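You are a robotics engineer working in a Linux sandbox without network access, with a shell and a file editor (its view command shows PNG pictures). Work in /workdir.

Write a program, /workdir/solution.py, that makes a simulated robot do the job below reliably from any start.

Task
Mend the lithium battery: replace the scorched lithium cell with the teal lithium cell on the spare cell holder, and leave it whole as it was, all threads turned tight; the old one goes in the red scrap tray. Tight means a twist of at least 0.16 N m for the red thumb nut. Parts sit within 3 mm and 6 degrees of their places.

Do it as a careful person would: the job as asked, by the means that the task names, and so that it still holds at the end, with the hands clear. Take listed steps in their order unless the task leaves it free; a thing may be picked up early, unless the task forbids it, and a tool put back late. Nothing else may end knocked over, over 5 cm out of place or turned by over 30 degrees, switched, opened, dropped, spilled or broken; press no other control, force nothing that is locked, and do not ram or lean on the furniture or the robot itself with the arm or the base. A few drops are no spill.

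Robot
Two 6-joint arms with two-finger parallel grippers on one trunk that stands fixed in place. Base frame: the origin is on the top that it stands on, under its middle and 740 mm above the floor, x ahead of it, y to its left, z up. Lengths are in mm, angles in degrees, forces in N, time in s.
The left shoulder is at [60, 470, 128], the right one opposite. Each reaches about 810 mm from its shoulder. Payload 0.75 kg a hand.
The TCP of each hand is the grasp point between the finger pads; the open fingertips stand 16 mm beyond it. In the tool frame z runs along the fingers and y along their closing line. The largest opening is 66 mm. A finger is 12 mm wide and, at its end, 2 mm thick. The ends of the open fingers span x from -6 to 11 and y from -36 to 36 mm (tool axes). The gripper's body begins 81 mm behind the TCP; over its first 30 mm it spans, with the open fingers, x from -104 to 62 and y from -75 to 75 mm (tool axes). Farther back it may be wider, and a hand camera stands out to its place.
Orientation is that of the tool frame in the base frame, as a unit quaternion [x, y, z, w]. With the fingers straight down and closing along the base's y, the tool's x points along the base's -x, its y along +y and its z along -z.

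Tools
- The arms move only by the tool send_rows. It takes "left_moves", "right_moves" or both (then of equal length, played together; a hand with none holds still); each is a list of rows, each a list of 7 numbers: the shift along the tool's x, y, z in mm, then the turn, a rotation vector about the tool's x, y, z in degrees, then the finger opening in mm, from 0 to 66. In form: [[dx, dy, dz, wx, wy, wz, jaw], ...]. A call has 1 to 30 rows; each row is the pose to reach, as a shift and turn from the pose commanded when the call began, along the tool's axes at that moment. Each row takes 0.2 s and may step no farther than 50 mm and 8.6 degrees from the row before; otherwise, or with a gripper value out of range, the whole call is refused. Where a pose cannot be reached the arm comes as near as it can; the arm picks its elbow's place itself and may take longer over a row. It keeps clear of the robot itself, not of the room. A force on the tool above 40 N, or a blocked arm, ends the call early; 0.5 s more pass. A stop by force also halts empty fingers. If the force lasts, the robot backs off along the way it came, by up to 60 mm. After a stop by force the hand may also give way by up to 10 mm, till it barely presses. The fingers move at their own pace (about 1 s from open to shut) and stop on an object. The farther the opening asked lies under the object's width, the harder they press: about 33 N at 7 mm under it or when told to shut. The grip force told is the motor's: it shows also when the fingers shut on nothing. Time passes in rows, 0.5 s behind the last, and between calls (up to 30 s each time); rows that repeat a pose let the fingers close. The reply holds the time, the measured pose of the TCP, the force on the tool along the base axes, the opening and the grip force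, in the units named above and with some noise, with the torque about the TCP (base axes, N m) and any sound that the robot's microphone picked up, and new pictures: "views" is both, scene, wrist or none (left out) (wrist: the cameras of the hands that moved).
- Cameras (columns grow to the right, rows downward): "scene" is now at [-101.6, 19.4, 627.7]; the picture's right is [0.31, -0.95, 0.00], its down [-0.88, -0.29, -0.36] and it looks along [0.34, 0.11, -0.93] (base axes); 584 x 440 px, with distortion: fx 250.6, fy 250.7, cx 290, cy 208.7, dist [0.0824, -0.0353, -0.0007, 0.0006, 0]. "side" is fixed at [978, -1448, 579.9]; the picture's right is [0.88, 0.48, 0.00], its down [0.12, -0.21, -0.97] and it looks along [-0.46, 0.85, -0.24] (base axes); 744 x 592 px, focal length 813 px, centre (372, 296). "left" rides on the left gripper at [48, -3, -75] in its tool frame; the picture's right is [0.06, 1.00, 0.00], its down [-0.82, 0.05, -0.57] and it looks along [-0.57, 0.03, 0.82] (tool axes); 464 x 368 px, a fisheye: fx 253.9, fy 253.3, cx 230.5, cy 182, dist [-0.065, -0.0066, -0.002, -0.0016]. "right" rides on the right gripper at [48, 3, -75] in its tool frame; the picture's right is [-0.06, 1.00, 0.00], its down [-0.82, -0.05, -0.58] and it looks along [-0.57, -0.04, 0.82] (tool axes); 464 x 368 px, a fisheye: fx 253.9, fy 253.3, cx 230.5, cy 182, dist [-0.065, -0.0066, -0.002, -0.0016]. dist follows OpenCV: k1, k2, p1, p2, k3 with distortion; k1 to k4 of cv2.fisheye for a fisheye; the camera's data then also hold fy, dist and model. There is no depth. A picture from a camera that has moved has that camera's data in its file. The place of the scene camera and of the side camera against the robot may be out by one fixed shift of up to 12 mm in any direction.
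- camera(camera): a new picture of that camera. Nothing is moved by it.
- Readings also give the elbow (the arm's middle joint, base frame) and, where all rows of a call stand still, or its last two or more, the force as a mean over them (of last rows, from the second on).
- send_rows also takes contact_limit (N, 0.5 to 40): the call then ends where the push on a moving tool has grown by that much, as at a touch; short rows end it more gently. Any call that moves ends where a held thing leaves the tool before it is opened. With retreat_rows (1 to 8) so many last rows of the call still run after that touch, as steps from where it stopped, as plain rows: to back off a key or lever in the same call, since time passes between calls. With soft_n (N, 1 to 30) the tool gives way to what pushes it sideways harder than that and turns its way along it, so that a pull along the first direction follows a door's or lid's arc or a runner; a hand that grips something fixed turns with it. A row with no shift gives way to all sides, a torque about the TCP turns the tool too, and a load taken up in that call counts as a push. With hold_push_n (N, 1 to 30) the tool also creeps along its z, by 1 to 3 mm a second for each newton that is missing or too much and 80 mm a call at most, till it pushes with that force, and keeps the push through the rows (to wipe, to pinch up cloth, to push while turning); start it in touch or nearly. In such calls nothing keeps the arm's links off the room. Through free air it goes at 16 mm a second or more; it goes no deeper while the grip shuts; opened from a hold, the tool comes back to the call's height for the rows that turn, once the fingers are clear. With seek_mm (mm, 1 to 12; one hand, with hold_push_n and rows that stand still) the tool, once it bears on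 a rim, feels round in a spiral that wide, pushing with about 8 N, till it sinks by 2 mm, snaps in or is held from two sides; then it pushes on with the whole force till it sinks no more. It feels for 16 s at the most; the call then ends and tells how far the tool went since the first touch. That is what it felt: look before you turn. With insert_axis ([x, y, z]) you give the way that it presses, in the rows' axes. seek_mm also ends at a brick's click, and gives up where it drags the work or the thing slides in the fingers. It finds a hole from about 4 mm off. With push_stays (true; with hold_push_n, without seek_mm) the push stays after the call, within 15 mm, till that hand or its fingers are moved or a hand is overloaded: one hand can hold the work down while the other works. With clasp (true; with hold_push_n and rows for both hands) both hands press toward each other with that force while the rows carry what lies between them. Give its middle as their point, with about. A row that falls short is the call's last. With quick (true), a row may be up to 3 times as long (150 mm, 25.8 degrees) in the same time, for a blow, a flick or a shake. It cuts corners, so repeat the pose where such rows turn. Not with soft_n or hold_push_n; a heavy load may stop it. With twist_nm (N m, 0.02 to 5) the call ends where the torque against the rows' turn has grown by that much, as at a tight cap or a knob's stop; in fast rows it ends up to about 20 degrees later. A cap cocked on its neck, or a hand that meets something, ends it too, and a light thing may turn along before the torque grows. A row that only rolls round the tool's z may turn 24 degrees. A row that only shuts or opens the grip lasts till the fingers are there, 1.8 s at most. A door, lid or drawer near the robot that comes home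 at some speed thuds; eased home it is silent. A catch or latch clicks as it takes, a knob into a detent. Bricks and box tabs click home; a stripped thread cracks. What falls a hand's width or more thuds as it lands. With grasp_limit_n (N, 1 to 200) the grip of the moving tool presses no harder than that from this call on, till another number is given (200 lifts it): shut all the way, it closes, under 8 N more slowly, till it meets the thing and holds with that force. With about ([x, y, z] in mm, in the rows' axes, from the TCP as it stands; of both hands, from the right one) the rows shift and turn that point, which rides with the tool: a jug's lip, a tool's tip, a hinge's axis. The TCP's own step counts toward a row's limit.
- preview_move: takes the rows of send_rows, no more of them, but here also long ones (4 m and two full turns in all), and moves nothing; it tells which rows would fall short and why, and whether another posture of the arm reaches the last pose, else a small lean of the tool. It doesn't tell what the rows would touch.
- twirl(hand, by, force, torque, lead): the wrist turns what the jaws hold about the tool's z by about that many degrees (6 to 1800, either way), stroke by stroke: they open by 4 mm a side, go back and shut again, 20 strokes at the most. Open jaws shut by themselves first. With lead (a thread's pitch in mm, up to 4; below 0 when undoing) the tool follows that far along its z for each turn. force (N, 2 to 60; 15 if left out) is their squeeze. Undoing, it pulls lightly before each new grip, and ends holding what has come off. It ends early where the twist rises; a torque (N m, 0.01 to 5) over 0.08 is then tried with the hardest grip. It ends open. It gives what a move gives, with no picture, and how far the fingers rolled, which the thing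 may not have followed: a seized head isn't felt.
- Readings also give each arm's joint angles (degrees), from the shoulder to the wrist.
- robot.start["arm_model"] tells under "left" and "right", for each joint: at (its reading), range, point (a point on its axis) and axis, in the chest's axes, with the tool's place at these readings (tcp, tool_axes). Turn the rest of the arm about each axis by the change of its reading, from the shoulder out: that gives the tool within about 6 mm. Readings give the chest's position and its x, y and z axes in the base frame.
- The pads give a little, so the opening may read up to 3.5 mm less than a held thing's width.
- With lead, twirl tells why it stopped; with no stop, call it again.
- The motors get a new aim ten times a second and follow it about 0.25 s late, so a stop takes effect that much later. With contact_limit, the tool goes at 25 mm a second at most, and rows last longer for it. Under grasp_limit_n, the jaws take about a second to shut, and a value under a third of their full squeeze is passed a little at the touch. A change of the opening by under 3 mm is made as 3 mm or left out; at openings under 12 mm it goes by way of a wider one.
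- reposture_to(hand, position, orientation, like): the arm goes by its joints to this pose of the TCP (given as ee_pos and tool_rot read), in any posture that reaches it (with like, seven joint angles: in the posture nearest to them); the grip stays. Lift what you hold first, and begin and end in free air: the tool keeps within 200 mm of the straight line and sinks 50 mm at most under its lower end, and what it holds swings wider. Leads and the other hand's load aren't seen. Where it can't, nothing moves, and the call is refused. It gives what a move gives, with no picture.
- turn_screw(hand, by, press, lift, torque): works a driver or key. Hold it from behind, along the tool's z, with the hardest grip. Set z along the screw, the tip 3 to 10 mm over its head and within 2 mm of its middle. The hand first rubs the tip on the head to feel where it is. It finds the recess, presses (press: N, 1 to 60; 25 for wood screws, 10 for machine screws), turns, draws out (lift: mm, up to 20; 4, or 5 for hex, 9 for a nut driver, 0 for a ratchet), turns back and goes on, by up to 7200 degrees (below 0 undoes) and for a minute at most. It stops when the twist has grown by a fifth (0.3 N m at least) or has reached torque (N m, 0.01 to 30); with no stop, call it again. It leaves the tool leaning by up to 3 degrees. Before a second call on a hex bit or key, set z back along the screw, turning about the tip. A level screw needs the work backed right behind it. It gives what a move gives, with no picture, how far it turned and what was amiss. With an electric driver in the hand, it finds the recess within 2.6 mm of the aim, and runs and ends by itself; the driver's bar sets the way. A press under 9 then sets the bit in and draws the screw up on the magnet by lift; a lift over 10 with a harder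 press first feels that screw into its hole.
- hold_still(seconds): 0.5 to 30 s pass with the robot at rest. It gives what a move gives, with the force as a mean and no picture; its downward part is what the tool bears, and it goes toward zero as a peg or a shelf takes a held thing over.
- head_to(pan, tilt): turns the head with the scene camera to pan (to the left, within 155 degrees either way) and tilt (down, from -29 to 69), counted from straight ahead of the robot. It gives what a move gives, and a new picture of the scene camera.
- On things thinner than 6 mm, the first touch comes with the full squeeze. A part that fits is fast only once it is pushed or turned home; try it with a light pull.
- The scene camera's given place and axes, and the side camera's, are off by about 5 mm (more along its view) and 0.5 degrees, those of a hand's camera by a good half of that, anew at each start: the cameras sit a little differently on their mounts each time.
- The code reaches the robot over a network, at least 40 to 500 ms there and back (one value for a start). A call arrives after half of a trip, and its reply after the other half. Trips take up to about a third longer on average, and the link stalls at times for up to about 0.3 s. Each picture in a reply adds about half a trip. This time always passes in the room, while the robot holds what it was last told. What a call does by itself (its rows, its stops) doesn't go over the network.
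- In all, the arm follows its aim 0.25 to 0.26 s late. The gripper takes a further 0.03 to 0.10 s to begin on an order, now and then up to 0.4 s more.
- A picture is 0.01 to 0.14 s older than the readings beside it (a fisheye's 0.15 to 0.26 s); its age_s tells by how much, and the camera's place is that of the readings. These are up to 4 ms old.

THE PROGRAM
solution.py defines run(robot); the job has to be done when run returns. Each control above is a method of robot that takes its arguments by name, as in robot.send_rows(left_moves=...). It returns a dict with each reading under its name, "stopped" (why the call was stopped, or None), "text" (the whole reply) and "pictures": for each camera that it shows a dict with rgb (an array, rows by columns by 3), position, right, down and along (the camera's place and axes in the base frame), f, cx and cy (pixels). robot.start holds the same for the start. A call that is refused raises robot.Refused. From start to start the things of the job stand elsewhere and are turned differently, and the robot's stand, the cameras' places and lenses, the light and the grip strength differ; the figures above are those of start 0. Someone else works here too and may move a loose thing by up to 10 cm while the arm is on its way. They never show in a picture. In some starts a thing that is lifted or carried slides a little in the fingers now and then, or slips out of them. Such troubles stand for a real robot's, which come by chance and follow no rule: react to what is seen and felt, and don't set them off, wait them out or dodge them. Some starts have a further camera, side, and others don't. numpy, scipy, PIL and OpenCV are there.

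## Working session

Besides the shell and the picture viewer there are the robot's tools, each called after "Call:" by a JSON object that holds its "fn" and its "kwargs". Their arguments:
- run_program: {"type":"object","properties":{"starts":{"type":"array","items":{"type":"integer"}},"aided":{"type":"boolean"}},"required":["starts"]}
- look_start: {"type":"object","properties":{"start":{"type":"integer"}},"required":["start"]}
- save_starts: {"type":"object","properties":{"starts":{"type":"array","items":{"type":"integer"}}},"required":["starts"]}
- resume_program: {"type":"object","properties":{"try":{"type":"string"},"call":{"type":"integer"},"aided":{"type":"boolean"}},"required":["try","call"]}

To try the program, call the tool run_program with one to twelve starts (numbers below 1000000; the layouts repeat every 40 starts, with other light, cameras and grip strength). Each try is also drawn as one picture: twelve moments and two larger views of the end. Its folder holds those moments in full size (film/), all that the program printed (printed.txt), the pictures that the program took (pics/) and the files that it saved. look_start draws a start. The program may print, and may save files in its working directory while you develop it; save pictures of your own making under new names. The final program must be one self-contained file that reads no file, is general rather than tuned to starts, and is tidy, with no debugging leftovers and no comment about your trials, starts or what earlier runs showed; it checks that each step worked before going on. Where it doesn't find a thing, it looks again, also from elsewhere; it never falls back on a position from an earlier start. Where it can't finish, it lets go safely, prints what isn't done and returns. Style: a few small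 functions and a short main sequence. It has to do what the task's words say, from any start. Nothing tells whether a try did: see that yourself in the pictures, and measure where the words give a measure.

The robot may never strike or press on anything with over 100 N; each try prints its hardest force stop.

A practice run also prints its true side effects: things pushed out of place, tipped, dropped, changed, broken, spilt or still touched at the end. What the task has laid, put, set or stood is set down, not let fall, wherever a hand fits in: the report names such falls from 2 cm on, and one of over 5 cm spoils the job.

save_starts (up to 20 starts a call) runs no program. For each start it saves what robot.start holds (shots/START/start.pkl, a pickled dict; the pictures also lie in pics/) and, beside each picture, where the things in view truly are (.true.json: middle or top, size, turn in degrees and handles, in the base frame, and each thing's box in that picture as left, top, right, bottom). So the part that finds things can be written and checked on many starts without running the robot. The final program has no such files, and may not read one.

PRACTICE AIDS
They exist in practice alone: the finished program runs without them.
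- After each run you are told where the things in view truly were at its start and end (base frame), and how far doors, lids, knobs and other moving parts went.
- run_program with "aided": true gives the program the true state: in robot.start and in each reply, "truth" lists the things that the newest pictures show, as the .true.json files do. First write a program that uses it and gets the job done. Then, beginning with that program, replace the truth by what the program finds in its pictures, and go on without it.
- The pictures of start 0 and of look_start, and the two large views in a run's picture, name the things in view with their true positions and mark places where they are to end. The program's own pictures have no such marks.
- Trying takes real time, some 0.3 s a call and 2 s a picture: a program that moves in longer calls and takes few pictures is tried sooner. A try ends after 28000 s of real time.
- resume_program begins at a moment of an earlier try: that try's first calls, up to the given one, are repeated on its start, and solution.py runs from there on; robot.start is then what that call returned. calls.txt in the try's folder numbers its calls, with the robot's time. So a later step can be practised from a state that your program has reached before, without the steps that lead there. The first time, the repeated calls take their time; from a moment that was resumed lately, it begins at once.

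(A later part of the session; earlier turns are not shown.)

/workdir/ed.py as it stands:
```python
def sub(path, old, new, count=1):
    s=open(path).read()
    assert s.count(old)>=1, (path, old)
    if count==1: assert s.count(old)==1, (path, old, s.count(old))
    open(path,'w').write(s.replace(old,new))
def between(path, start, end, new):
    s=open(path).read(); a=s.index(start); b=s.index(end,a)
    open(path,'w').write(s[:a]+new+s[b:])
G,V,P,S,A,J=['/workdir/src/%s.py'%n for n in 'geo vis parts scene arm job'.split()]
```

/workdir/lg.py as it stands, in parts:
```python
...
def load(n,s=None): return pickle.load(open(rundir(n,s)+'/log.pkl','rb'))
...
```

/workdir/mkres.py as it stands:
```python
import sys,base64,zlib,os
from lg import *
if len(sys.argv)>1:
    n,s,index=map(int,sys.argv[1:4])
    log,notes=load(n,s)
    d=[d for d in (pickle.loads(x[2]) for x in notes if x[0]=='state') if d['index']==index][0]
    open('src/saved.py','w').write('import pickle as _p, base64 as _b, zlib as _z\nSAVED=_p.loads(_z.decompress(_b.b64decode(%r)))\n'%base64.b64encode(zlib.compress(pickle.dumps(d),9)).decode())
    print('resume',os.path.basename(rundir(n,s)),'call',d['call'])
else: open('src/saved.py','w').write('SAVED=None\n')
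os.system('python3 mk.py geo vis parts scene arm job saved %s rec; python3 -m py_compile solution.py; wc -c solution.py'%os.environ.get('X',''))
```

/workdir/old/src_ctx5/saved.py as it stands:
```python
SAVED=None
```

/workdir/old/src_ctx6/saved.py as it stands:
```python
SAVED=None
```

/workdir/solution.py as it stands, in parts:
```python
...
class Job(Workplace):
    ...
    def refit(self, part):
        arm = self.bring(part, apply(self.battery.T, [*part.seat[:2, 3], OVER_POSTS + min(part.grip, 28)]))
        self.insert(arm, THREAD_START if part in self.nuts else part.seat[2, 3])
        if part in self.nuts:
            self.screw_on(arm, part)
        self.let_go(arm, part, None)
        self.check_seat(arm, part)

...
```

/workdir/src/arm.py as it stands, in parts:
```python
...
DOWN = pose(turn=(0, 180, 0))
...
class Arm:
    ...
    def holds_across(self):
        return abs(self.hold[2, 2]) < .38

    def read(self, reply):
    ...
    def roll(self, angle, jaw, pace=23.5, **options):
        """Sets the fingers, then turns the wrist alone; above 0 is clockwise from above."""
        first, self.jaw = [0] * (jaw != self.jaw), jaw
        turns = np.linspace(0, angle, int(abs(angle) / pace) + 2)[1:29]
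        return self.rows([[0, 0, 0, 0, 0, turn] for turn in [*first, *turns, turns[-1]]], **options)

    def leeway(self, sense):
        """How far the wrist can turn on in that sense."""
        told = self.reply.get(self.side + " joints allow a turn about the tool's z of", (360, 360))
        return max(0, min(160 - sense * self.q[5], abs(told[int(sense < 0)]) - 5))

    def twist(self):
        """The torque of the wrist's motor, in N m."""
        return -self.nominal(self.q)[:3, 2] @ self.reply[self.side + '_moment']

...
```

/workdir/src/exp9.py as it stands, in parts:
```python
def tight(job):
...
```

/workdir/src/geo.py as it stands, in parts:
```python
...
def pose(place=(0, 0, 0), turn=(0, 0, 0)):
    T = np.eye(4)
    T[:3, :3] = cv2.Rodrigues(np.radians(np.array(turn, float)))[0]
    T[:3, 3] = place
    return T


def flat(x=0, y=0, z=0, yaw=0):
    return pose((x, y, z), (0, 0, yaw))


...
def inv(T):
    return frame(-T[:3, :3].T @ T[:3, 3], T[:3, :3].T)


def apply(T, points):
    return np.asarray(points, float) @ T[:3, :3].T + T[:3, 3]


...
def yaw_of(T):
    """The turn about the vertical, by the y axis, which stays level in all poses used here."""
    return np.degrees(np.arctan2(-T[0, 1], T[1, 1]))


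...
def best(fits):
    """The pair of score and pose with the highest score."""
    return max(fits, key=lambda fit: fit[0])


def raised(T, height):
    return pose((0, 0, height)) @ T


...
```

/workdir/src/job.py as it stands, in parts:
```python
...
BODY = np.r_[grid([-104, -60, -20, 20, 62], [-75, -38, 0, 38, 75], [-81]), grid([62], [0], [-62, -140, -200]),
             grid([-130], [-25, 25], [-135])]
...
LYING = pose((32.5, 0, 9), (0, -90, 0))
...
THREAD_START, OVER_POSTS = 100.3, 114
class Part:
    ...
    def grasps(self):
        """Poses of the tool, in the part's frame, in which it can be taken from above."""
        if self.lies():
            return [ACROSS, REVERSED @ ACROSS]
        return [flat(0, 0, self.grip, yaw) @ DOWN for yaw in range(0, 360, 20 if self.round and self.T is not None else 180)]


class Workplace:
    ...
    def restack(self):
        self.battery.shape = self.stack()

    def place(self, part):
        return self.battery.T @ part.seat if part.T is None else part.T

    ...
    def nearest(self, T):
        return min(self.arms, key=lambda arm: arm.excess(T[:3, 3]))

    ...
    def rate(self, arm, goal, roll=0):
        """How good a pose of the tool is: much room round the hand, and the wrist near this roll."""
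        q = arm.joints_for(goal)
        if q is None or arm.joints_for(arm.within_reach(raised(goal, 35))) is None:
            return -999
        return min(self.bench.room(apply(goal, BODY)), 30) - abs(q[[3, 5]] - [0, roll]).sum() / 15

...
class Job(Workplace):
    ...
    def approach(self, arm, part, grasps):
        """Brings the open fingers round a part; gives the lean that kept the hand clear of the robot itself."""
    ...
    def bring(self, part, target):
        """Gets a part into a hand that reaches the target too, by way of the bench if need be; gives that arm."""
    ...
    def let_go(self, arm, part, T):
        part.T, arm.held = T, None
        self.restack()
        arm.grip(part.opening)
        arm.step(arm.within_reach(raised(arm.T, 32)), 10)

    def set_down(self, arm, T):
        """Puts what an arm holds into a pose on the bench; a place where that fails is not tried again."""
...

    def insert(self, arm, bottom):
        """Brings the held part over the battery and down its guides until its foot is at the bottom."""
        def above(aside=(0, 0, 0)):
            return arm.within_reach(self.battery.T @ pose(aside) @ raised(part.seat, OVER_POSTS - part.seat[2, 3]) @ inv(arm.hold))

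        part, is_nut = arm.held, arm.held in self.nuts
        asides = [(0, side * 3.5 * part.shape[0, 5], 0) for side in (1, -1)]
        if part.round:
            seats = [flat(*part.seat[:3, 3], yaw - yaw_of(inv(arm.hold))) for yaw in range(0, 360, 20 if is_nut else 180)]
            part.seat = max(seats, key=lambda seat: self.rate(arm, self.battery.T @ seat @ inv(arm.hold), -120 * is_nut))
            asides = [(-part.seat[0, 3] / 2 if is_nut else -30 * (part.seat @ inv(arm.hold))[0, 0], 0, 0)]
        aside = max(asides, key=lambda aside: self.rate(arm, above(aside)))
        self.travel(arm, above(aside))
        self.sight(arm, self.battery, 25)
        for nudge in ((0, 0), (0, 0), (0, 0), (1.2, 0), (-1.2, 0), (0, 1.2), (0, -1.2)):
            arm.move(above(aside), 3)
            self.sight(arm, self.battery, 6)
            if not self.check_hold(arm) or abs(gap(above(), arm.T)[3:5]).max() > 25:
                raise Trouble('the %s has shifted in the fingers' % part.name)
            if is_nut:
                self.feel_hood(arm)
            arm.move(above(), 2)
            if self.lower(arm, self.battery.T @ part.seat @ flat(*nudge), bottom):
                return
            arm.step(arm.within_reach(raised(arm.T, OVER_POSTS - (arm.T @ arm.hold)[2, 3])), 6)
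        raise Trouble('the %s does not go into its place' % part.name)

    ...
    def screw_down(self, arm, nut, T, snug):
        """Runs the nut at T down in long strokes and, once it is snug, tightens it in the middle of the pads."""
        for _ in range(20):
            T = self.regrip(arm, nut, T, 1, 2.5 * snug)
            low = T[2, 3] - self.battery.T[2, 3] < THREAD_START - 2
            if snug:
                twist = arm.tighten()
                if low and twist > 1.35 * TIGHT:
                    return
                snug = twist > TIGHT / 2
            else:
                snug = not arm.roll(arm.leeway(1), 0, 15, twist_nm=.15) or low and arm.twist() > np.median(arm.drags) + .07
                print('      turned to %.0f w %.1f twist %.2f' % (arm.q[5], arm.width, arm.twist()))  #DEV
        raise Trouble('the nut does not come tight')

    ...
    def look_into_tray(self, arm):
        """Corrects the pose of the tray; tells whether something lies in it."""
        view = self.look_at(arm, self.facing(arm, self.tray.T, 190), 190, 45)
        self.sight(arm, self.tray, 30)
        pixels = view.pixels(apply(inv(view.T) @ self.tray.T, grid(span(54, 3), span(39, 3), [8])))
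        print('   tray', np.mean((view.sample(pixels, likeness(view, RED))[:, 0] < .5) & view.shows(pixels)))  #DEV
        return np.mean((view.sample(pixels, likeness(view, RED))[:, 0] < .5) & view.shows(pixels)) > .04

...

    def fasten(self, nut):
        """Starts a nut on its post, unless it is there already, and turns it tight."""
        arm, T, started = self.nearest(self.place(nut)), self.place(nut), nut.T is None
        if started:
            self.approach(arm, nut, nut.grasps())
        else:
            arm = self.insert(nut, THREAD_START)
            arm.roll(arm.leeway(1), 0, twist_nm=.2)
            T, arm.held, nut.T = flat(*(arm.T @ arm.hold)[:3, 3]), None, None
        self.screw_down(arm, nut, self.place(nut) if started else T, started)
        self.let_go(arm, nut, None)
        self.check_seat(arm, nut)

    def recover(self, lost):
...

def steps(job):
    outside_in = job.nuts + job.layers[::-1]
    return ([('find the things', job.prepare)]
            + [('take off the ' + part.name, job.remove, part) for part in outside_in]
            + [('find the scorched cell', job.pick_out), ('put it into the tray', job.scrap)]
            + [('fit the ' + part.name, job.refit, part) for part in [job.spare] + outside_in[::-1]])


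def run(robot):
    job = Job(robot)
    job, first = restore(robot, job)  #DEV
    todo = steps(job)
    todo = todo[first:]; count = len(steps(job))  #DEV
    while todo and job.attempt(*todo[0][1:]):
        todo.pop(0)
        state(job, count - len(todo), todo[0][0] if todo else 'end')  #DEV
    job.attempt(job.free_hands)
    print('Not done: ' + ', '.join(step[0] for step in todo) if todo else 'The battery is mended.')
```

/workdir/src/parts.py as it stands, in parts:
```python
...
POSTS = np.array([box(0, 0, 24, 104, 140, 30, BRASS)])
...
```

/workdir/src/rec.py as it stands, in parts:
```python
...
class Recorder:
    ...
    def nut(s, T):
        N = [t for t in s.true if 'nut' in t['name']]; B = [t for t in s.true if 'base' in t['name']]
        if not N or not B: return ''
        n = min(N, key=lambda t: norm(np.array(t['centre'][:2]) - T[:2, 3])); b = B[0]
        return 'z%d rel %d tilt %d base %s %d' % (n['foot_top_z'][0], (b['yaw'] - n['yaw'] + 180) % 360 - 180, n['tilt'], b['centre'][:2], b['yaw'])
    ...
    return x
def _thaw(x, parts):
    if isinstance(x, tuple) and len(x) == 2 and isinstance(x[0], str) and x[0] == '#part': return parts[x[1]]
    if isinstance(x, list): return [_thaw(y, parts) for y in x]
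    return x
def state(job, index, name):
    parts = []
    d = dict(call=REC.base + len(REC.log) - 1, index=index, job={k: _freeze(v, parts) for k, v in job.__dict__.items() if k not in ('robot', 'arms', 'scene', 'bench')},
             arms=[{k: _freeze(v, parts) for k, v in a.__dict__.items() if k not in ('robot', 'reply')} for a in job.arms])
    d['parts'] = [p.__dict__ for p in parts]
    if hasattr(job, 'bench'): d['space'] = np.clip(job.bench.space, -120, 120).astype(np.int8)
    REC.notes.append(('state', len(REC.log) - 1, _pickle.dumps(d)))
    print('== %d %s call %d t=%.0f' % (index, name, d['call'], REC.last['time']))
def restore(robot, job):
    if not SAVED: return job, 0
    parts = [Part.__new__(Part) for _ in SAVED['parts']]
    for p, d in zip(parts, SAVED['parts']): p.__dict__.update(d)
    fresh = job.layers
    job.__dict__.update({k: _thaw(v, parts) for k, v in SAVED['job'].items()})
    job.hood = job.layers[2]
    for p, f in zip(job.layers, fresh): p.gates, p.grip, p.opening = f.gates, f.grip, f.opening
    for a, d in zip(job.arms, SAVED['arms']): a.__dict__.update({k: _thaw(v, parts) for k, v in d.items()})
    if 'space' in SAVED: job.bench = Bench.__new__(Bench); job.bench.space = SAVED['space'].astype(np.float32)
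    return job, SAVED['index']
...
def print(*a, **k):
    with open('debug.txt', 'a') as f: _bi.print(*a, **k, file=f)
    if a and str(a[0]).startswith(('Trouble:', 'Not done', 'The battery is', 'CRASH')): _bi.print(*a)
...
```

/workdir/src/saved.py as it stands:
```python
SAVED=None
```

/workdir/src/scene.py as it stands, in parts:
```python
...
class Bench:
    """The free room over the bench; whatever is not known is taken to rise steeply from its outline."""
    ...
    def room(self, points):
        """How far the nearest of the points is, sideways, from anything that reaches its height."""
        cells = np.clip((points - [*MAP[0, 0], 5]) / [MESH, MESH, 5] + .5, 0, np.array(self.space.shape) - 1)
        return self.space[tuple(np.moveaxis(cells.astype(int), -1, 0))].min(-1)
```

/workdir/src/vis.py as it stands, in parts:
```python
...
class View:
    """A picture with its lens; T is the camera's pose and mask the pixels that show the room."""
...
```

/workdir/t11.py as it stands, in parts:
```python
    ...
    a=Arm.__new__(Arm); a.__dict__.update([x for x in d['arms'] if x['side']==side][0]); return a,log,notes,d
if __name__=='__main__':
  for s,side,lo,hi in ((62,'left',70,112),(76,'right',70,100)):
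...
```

```bash
cd /workdir && python3 - <<'E'
from ed import *
sub(J, '''    def insert(self, arm, bottom):
        """Brings the held part over the battery and down its guides until its foot is at the bottom."""''',
'''    def insert(self, part, bottom):
        """Brings a part over the battery and down its guides until its foot is at the bottom; gives the arm."""''')
sub(J, "        part, is_nut = arm.held, arm.held in self.nuts\n        asides =", "        arm = self.bring(part, apply(self.battery.T, [*part.seat[:2, 3], OVER_POSTS + min(part.grip, 28)]))\n        is_nut, asides = part in self.nuts,")
sub(J, "@ flat(*nudge), bottom):\n                return\n", "@ flat(*nudge), bottom):\n                return arm\n")
sub(J, '''            low = T[2, 3] - self.battery.T[2, 3] < THREAD_START - 2
''', '')
sub(J, "if low and twist > 1.35", "if twist > 1.35")
sub(J, "or low and arm.twist()", "or arm.twist()")
between(J, "    def fasten(self, nut):", "        self.let_go(arm, nut, None)", '''    def fasten(self, nut):
        """Starts a nut on its post, unless it is there already, and turns it tight."""
        if nut.T is None:
            arm = self.nearest(self.place(nut))
            self.approach(arm, nut, nut.grasps())
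            self.screw_down(arm, nut, self.place(nut), snug=True)
        else:
            arm = self.insert(nut, THREAD_START)
            arm.roll(arm.leeway(1), 0, twist_nm=.2)
            arm.held, nut.T = None, None
            self.restack()
            self.screw_down(arm, nut, flat(*(arm.T @ arm.hold)[:3, 3]), snug=False)
''')
between(J, "def steps(job):", "def run(robot):", '''def steps(job):
    return ([('find the things', job.prepare)]
            + [('take off the ' + part.name, job.remove, part) for part in job.nuts + job.layers[::-1]]
            + [('find the scorched cell', job.pick_out), ('put it into the tray', job.scrap)]
            + [('fit the ' + part.name, job.refit, part) for part in [job.spare] + job.layers]
            + [('fasten the nut', job.fasten, nut) for nut in job.nuts[::-1]])


''')
E
grep -h "scrap rate" runs/045*/debug.txt runs/043*/debug.txt | tr '\n' ' '; echo; grep -n "scrap rate" -B12 -A25 runs/045_start46/debug.txt | cut -c1-200 | head -70
```

```text
   scrap rate -18.2    scrap rate -13.4    scrap rate 10.7    scrap rate 21.1    scrap rate 17.8    scrap rate 28.1    scrap rate 18.4    scrap rate 24.7    scrap rate 18.0    scrap rate 27.9    scrap rate 16.5    scrap rate 25.0    scrap rate 11.4 
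78-   hold spacer [-0.8 -0.3 -1.3  0.1  0.7 -0.1] z 20.3 0.84 29.1 px 3.5 true [7 3 1] t1/0
79-   spot spacer left [124 -72   0] 60 25.5752 9.6
80-   hold spacer [ 0.2 -0.   0.5  0.2 -0.3 -0. ] z 19.8 0.97 29.1 px 1.0 true [7 3 1] t1/0
81-   sight spacer 8 spacer [ 0.5  1.  -1.2  0.4] 1.00
82-== 6 find the scorched cell call 186 t=478
83-greens [ 1.2 -0.4  1.2  1.3] 0.58
84-== 7 put it into the tray call 189 t=484
85-   sight scorched cell 25 battery [-0.3 -0.3 -0.  -0.1] 0.82
86-   sight scorched cell 5 battery [ 0.   0.2 -0.  -0. ] 0.80
87-   hold scorched cell [-1.8 -0.7 -1.6  0.6  0.3 -0. ] z 55.5 0.62 16.8 px 5.7 true [6 4 1] t1/1
88-   sight tray 30 tray [ 0.1  0.2  0.  -0.1] 0.95
89-   tray 0.0
90:   scrap rate -18.2
91-   hold scorched cell [ 0.3  0.2 -0.3  0.1 -0.3  0. ] z 55.8 0.85 16.8 px 0.8 true [7 2 2] t55/55
92-   STOP stopped in row 5 (left hand): the force on the tool passed its limit at 42 N (the readings are from after the stop); the []
93-Trouble: the left hand does not get to [192. 347.  51.]
94-   at call 209 t=527
95-   spot scorched cell left [ 88 156   0] 120 28.775198 18.4
96-   hold scorched cell [ 0.7  0.1 -0.2  0.  -0.6  0. ] z 55.8 0.97 16.8 px 1.4 true [6 4 2] t0/0
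97-   sight scorched cell 8 scorched cell [-0.7  1.7 -1.5  0. ] 0.85
98-   sight tray 30 tray [ 0.2 -0.6  0.1  0. ] 0.93
99-   tray 0.0
100-   sight scorched cell 25 scorched cell [0.1 0.1 0.  0. ] 0.89
101-   sight scorched cell 5 scorched cell [-0.1  0.1 -0.7  0. ] 0.83
102-   hold scorched cell [-0.4  0.2  0.1 -0.2 -0.4 -0. ] z 54.9 0.96 16.8 px 3.1 true [6 4 2] t0/1
103-   sight tray 30 tray [-0.3  0.2 -0.2 -0.1] 0.95
104-   tray 0.0
105:   scrap rate -13.4
106-   hold scorched cell [-0.3 -0.1 -0.6 -0.1 -0.1 -0. ] z 55.5 0.86 16.8 px 0.6 true [7 1 3] t55/55
107-   sight tray 30 tray [ 0.3 -0.   0.2  0. ] 0.92
108-   tray 0.06006006006006006
109-== 8 fit the spare cell call 249 t=599
110-   sight spare cell 25 spare cell [-0.7 -0.8 -0.4  0. ] 0.78
111-   sight spare cell 5 spare cell [ 0.6  0.8 -1.3  0. ] 0.60
112-   hold spare cell [ 0.1 -1.7 -0.4 -0.2  0.6 -0. ] z 54.8 0.82 16.5 px 5.5 true [ 5 -1  2] t0/1
113-   sight battery 25 battery [ 0.   3.3 -0.  -0.1] 0.84
114-   sight battery 6 battery [ 0.1  0.8  0.  -0.1] 0.86
115-   hold spare cell [-0.5  0.2  1.   0.3 -0.1 -0. ] z 53.8 0.79 16.8 px 1.1 true [ 8 -2  1] t1/0
116-   gate 73 [ 0.3 -0.8] [-0.  -0.4 -0.1] at 62.7 true 65 t1
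117-   gate 24 [0.3 0.3] [ 0.2 -0.1 -0. ] at 16.4 true 18 t1
118-   gate 16 [ 0.2 -0.1] [ 0.4 -0.2 -0. ] at 10.7 true 13 t1
119-   hold spare cell [ 0.4 -0.1  1.   0.  -0.8 -0. ] z 53.8 0.73 16.8 px 1.5 true [ 8 -2  1] t1/1
120-   sight spare cell 6 battery [ 0.2 -0.7 -0.   0.2] 0.83
121-   seat spare cell [-0.2 -0.2  0.1  0.   0.3 -0. ] 0.88 true [ 6 -1  0] t0/0
122-== 9 fit the spacer call 283 t=654
123-   sight spacer 25 spacer [-0.1  0.3  0.1 -0.1] 1.00
124-   sight spacer 5 spacer [ 0.1 -0.2 -0.4  0.2] 1.00
125-   hold spacer [-0.2  0.3 -0.1  0.1  0.3 -0.1] z 18.5 0.99 29.1 px 1.0 true [8 3 2] t1/1
126-   sight battery 25 battery [ 0.1 -3.9 -0.   0.1] 0.85
127-   sight battery 6 battery [-0.1  0.2 -0.   0.1] 0.84
128-   hold spacer [-0.3  0.2 -0.4 -0.2  0.5 -0. ] z 18.8 0.89 29.1 px 1.7 true [7 3 0] t0/1
129-   gate 104 [-0.4  0.2] [-0.2  0.1  0.1] at 95.4 true 95 t1
130-   gate 72 [-0.4  0.4] [-0.   0.4 -0.3] at 63.7 true 64 t1
```

View /workdir/runs/045_start46/film.png

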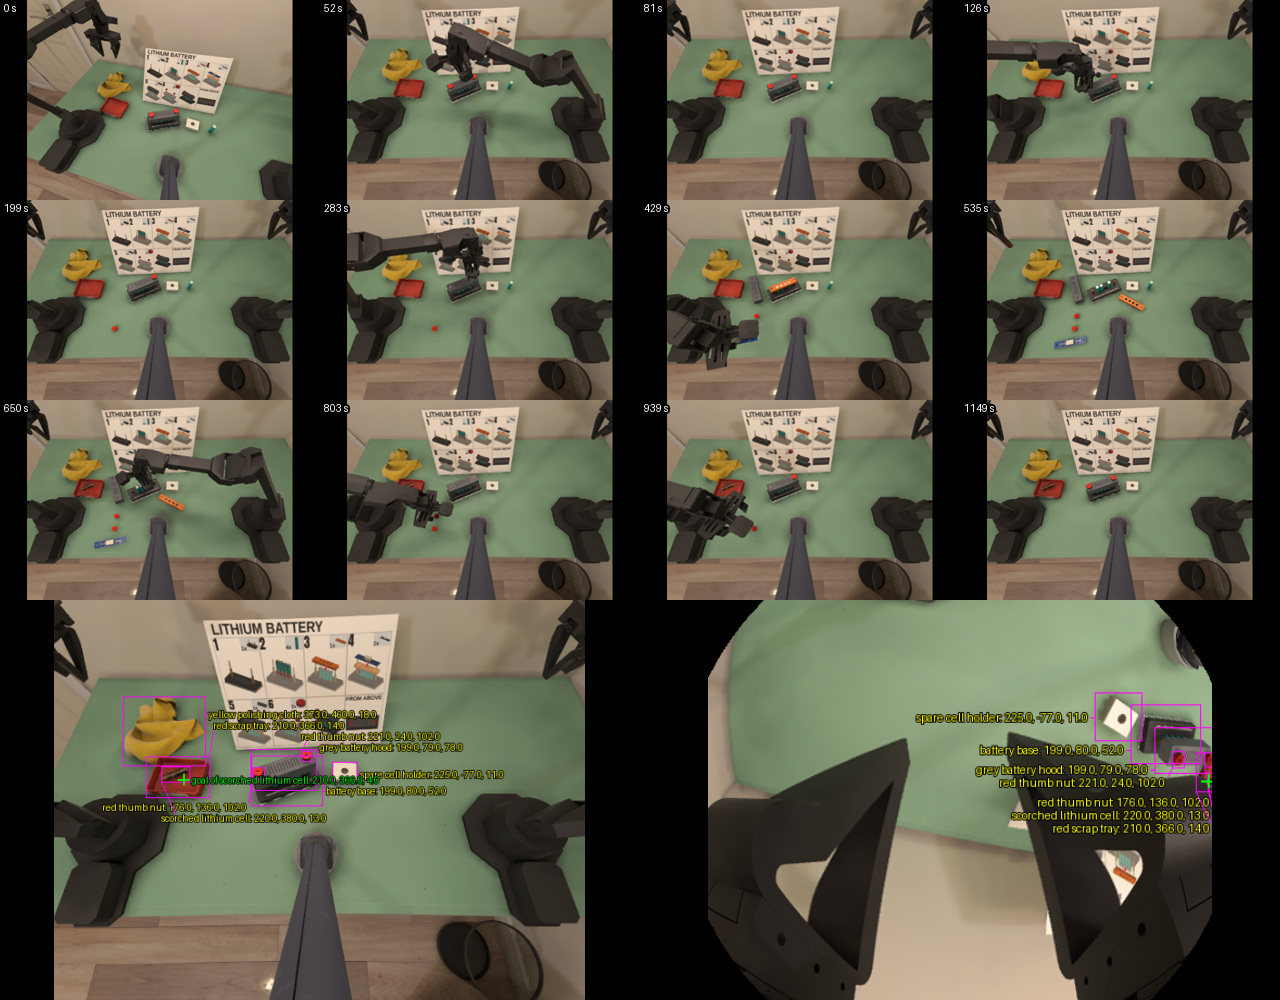

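```bash
cd /workdir && cat runs/045_start46/printed.txt | cut -c1-250 | head -40; cat show.py; cat t50.py
```

```text
Trouble: the left hand does not get to [192. 347.  51.]
The battery is mended.
import sys
from lg import *
from vis import *
from parts import *
n,s=int(sys.argv[1]),int(sys.argv[2]); tags=sys.argv[3].split(','); sel=eval('np.s_[%s]'%sys.argv[4]) if len(sys.argv)>4 else np.s_[:]
cols=int(sys.argv[5]) if len(sys.argv)>5 else 4; sc=float(sys.argv[6]) if len(sys.argv)>6 else 1
log,notes=load(n,s); V=[v for v in views(n,None,s) if any(v.tag.startswith(t) for t in tags)][sel]; ims=[]
for v in V:
    for x in notes:
        if x[1]==v.i and x[0]=='fit': v.settle(x[2],x[4],0,0,x[7])
        if x[1]==v.i and x[0]=='hold': v.fit(x[2],x[4],v.tool,0,0,[1]*6,x[5])
    ims.append(dots(v,2))
import os
if os.path.exists('v/m.png'): os.remove('v/m.png')
mont(ims,'v/m.png',cols,sc/2,['%d %s'%(v.i,v.tag) for v in V])
# offline: parking sequence with each layout's survey picture
import sys; from lg import *
import builtins, job as Jm, arm as Am
from job import *
class R: notes=[]; log=[0]; tag=''
Jm.REC=Am.REC=R
seen=set()
for d in sorted(glob.glob('runs/0[234]*'),reverse=True):
    s=int(d.split('start')[1])%40
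    if s in seen: continue
    try: log,notes=pickle.load(open(d+'/log.pkl','rb'))
    except Exception: continue
    sv=[x for x in notes if x[0]=='survey' and len(x[3])==3]
    st=[pickle.loads(x[2]) for x in notes if x[0]=='state']
    if not sv or 'arm_model' not in log[0][2]: continue
    seen.add(s)
    x=sv[0]
    class Rb: start=dict(log[0][2])
    j=Job(Rb)
    for shape,T in x[3]:
        t=j.tray if len(shape)==1 else j.spare if len(shape)==2 else j.battery
        t.T=T
    view=View(pic(log,x[1],'scene'),x[2])
    out=[]
    Jm.print=lambda *a,**k:None
    for part in j.nuts+j.layers[::-1]:
        j.bench=Bench(view,j.bodies()+[(POSTS,j.battery.T)]+[(j.stack(),j.battery.T)])
        res=[]
        for arm in j.arms:
            ex=arm.excess(j.place(part)[:3,3]*[1,1,0]+[0,0,OVER_POSTS+28])
            sc,T=j.spot([arm],part,np.eye(4),part.grasps()[:1]) if ex<0 else (-999,None)
            res.append((min(sc,8)-ex/20,sc,ex,arm.side[0],T))
        res.sort(key=lambda r:-r[0]); b=res[0]
        near=min(res,key=lambda r:r[2])
        out.append('%s%s %.0f(%.0f)'%(b[3],'' if near is b else '!',b[1],norm(b[4][:2,3]-j.arms[b[3]=='r'].shoulder)))
        if b[4] is None: break
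        part.T=b[4]
    print(s,' | '.join(out),flush=True)
```

```bash
cd /workdir && cat > t53.py <<'E'
import sys; from lg import *
import job as Jm, arm as Am
from job import *
class R: notes=[]; log=[0]; tag=''
Jm.REC=Am.REC=R
def setup(n,s,index):
    log,notes=load(n,s)
    d=[d for d in (pickle.loads(x[2]) for x in notes if x[0]=='state') if d['index']==index][0]
    class Rb: start=dict(log[0][2])
    j=Job(Rb)
    src=open('src/rec.py').read(); g=dict(globals()); g['SAVED']=d
    exec(src[src.index('def _thaw'):src.index('def state')]+src[src.index('def restore'):src.index('import builtins')],g)
    g['restore'](Rb,j)
    x=[x for x in notes if x[0]=='survey' and x[1]>d['call']][0]
    j.bench=Bench(View(pic(log,x[1],'scene'),x[2]),x[3]+[(POSTS,j.battery.T)])
    return j,log,notes
if __name__=='__main__':
    j,log,notes=setup(45,46,7)
    arm=j.arms[0]; hold=inv(flat(0,0,55.5)@DOWN)
    print(j.tray.T[:3,3],yaw_of(j.tray.T))
    for tilt in (55,45,35):
        print('tilt',tilt)
        for spin in (0,180):
            row=[]
            for yaw in range(0,360,15):
                T=j.tray.T@flat(yaw=yaw)@pose((25,0,12),(0,-tilt,0))@flat(yaw=spin-yaw_of(inv(hold)))
                g=T@inv(hold); r=j.rate(arm,g)
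                row.append('   .' if r<-900 else '%4.0f'%r)
            print(''.join(row))
            print(''.join('%4.0f'%j.bench.room(apply(j.tray.T@flat(yaw=yaw)@pose((25,0,12),(0,-tilt,0))@flat(yaw=spin-yaw_of(inv(hold)))@inv(hold),BODY)) for yaw in range(0,360,15)),'room')
    H=(j.bench.space<=0).sum(-1)*5
    im=cv2.applyColorMap(np.uint8(np.clip(H*1.7,0,255))[::-1,::-1],cv2.COLORMAP_JET)
    cv2.imwrite('v/m.png',cv2.resize(im,None,fx=3,fy=3,interpolation=cv2.INTER_NEAREST))
E
python3 t53.py
```

```text
[203.67 363.5    0.69] 86.2949829644527
tilt 55
 -36   .   .   .   .   .   . -23 -38 -49 -30 -25   .   .   .   .   .   .   .   .   . -22 -31 -29
 -23 -18 -25 -16  -8  -6 -26 -11 -26 -37 -18 -12 -12 -35 -37 -39 -50 -32 -39 -20  20  -9 -18 -16 room
 -26 -20 -26 -31 -26 -40 -52 -52 -59 -67 -65 -50   .   .   .   .   .   .   .   .   . -22 -21 -19
 -23 -18 -25 -30 -26 -39 -50 -50 -56 -64 -62 -46 -23 -60 -76-105-105 -72 -72 -32  16 -18 -18 -16 room
tilt 45
  18  18   .   .   .   .   .  -3  -6 -21  -8  -8  -4   .   .   .   .   .   .   .  15  17  18  18
  66  57  73  46  31  17  -9   9   6  -9   4   4   8 -20 -20 -12 -22 -12 -22 -11  28  62  86  77 room
 -23 -22  -7  -6  -4 -22 -35 -39 -42 -47 -48 -34 -14   .   .   .   .   .   .   .  11 -22 -20 -16
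 -20 -20  -6  -6  -4 -22 -34 -37 -39 -44 -44 -29  -9 -48 -62 -82 -87 -56 -58 -20  17 -18 -16 -13 room
tilt 35
  18  18   .   .   .   .   6  18  18  19  15   9   9 -14  -0  14   .   4  -6   0  19  19  18  18
  86  83  94  72  46  32  18  34  37  39  26  20  20  -4   9  20   9  12   4  11  36  66  86  98 room
  27  28  28  26  26  -6 -18 -15 -25 -25 -26 -18  -2 -35 -51 -66   . -46 -47 -11  24  25  25  26
  34  39  36  26  26  -6 -17 -13 -22 -22 -22 -13   4 -28 -42 -56 -56 -36 -39  -4  37  66  66  34 room
```

View /workdir/v/m.png

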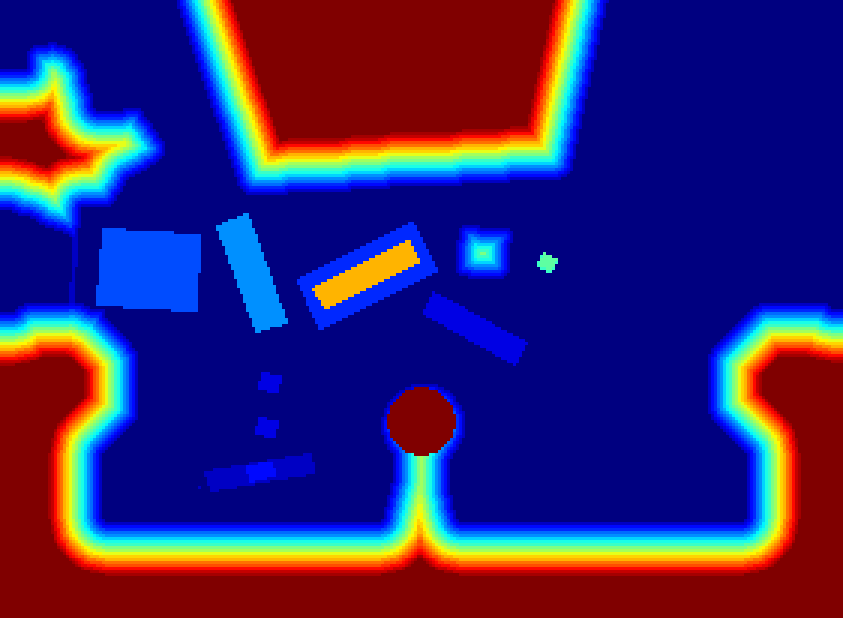

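```bash
cd /workdir && grep -h "^   tray " runs/04*/debug.txt runs/03[5-9]*/debug.txt | awk '{printf "%.3f\n",$2}' | sort -n | uniq -c | awk '{printf "%s×%s ",$2,$1}'; echo; python3 - <<'E'
from ed import *
between(J, "        slanted = [pose((25, 0, 12)", "        if not self.look_into_tray(arm):", '''        for slant in (55, 46, 37):
            slanted = [pose((25, 0, 11.5), (0, -slant, 0)) @ flat(yaw=spin - yaw_of(inv(arm.hold))) for spin in (0, 180)]
            rests = [raised(LYING, 4)] if arm.holds_across() else slanted
            poses = [self.tray.T @ flat(yaw=yaw) @ rest for yaw in range(0, 360, 15) for rest in rests]
            rating, T = best((self.rate(arm, T @ inv(arm.hold)), T) for T in poses)
            print('   scrap rate %d %.1f' % (slant, rating))  #DEV
            if rating > 5:
                break
        self.set_down(arm, T)
''')
E
python3 mkres.py
```

```text
0.000×11 0.001×1 0.002×1 0.003×2 0.004×3 0.005×1 0.006×1 0.007×1 0.008×1 0.009×2 0.010×2 0.011×2 0.012×1 0.013×3 0.014×1 0.018×1 0.023×2 0.025×2 0.037×1 0.042×1 0.043×1 0.060×1 0.065×1 0.067×1 0.074×1 0.075×1 0.076×3 0.077×2 0.078×1 0.079×1 0.081×2 0.082×3 0.083×2 0.084×2 0.085×2 0.087×2 0.089×1 0.090×1 0.091×1 0.092×2 0.093×2 0.095×1 0.097×1 0.098×1 
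70475 solution.py
```

```bash
cd /workdir && for f in runs/04*/debug.txt runs/03[5-9]*/debug.txt; do t=$(grep -h "^   tray " $f | awk '{printf "%.3f,",$2}'); [ -n "$t" ] && echo -n "$(dirname $f | cut -d/ -f2 | sed 's/start//'):$t  "; done; echo
```

```text
041_41:0.023,0.000,0.043,0.077,  041_49:0.000,0.065,  041_51:0.001,0.067,  041_53:0.000,0.085,  041_55:0.004,0.092,  041_56:0.009,0.079,  041_57:0.012,0.081,  041_58:0.013,0.089,  041_59:0.009,0.076,  041_61:0.000,0.087,  041_64:0.000,0.077,  043_48:0.018,0.078,  043_60:0.010,0.074,  043_65:0.042,0.098,  043_66:0.008,0.082,  043_67:0.003,0.076,  043_71:0.023,0.093,  043_72:0.003,0.090,  043_73:0.000,0.085,  043_74:0.007,0.000,0.025,0.075,  043_77:0.010,0.087,  043_78:0.011,0.095,  043_79:0.013,0.084,  045_46:0.000,0.000,0.000,0.060,  045_47:0.005,0.097,  045_50:0.011,0.082,  045_52:0.002,0.076,  045_54:0.037,0.092,  045_60:0.014,0.084,  045_63:0.006,0.083,  045_69:0.004,0.083,  045_70:0.000,0.091,  045_74:0.013,0.093,  045_80:0.025,0.082,  045_97:0.004,0.081,  
```

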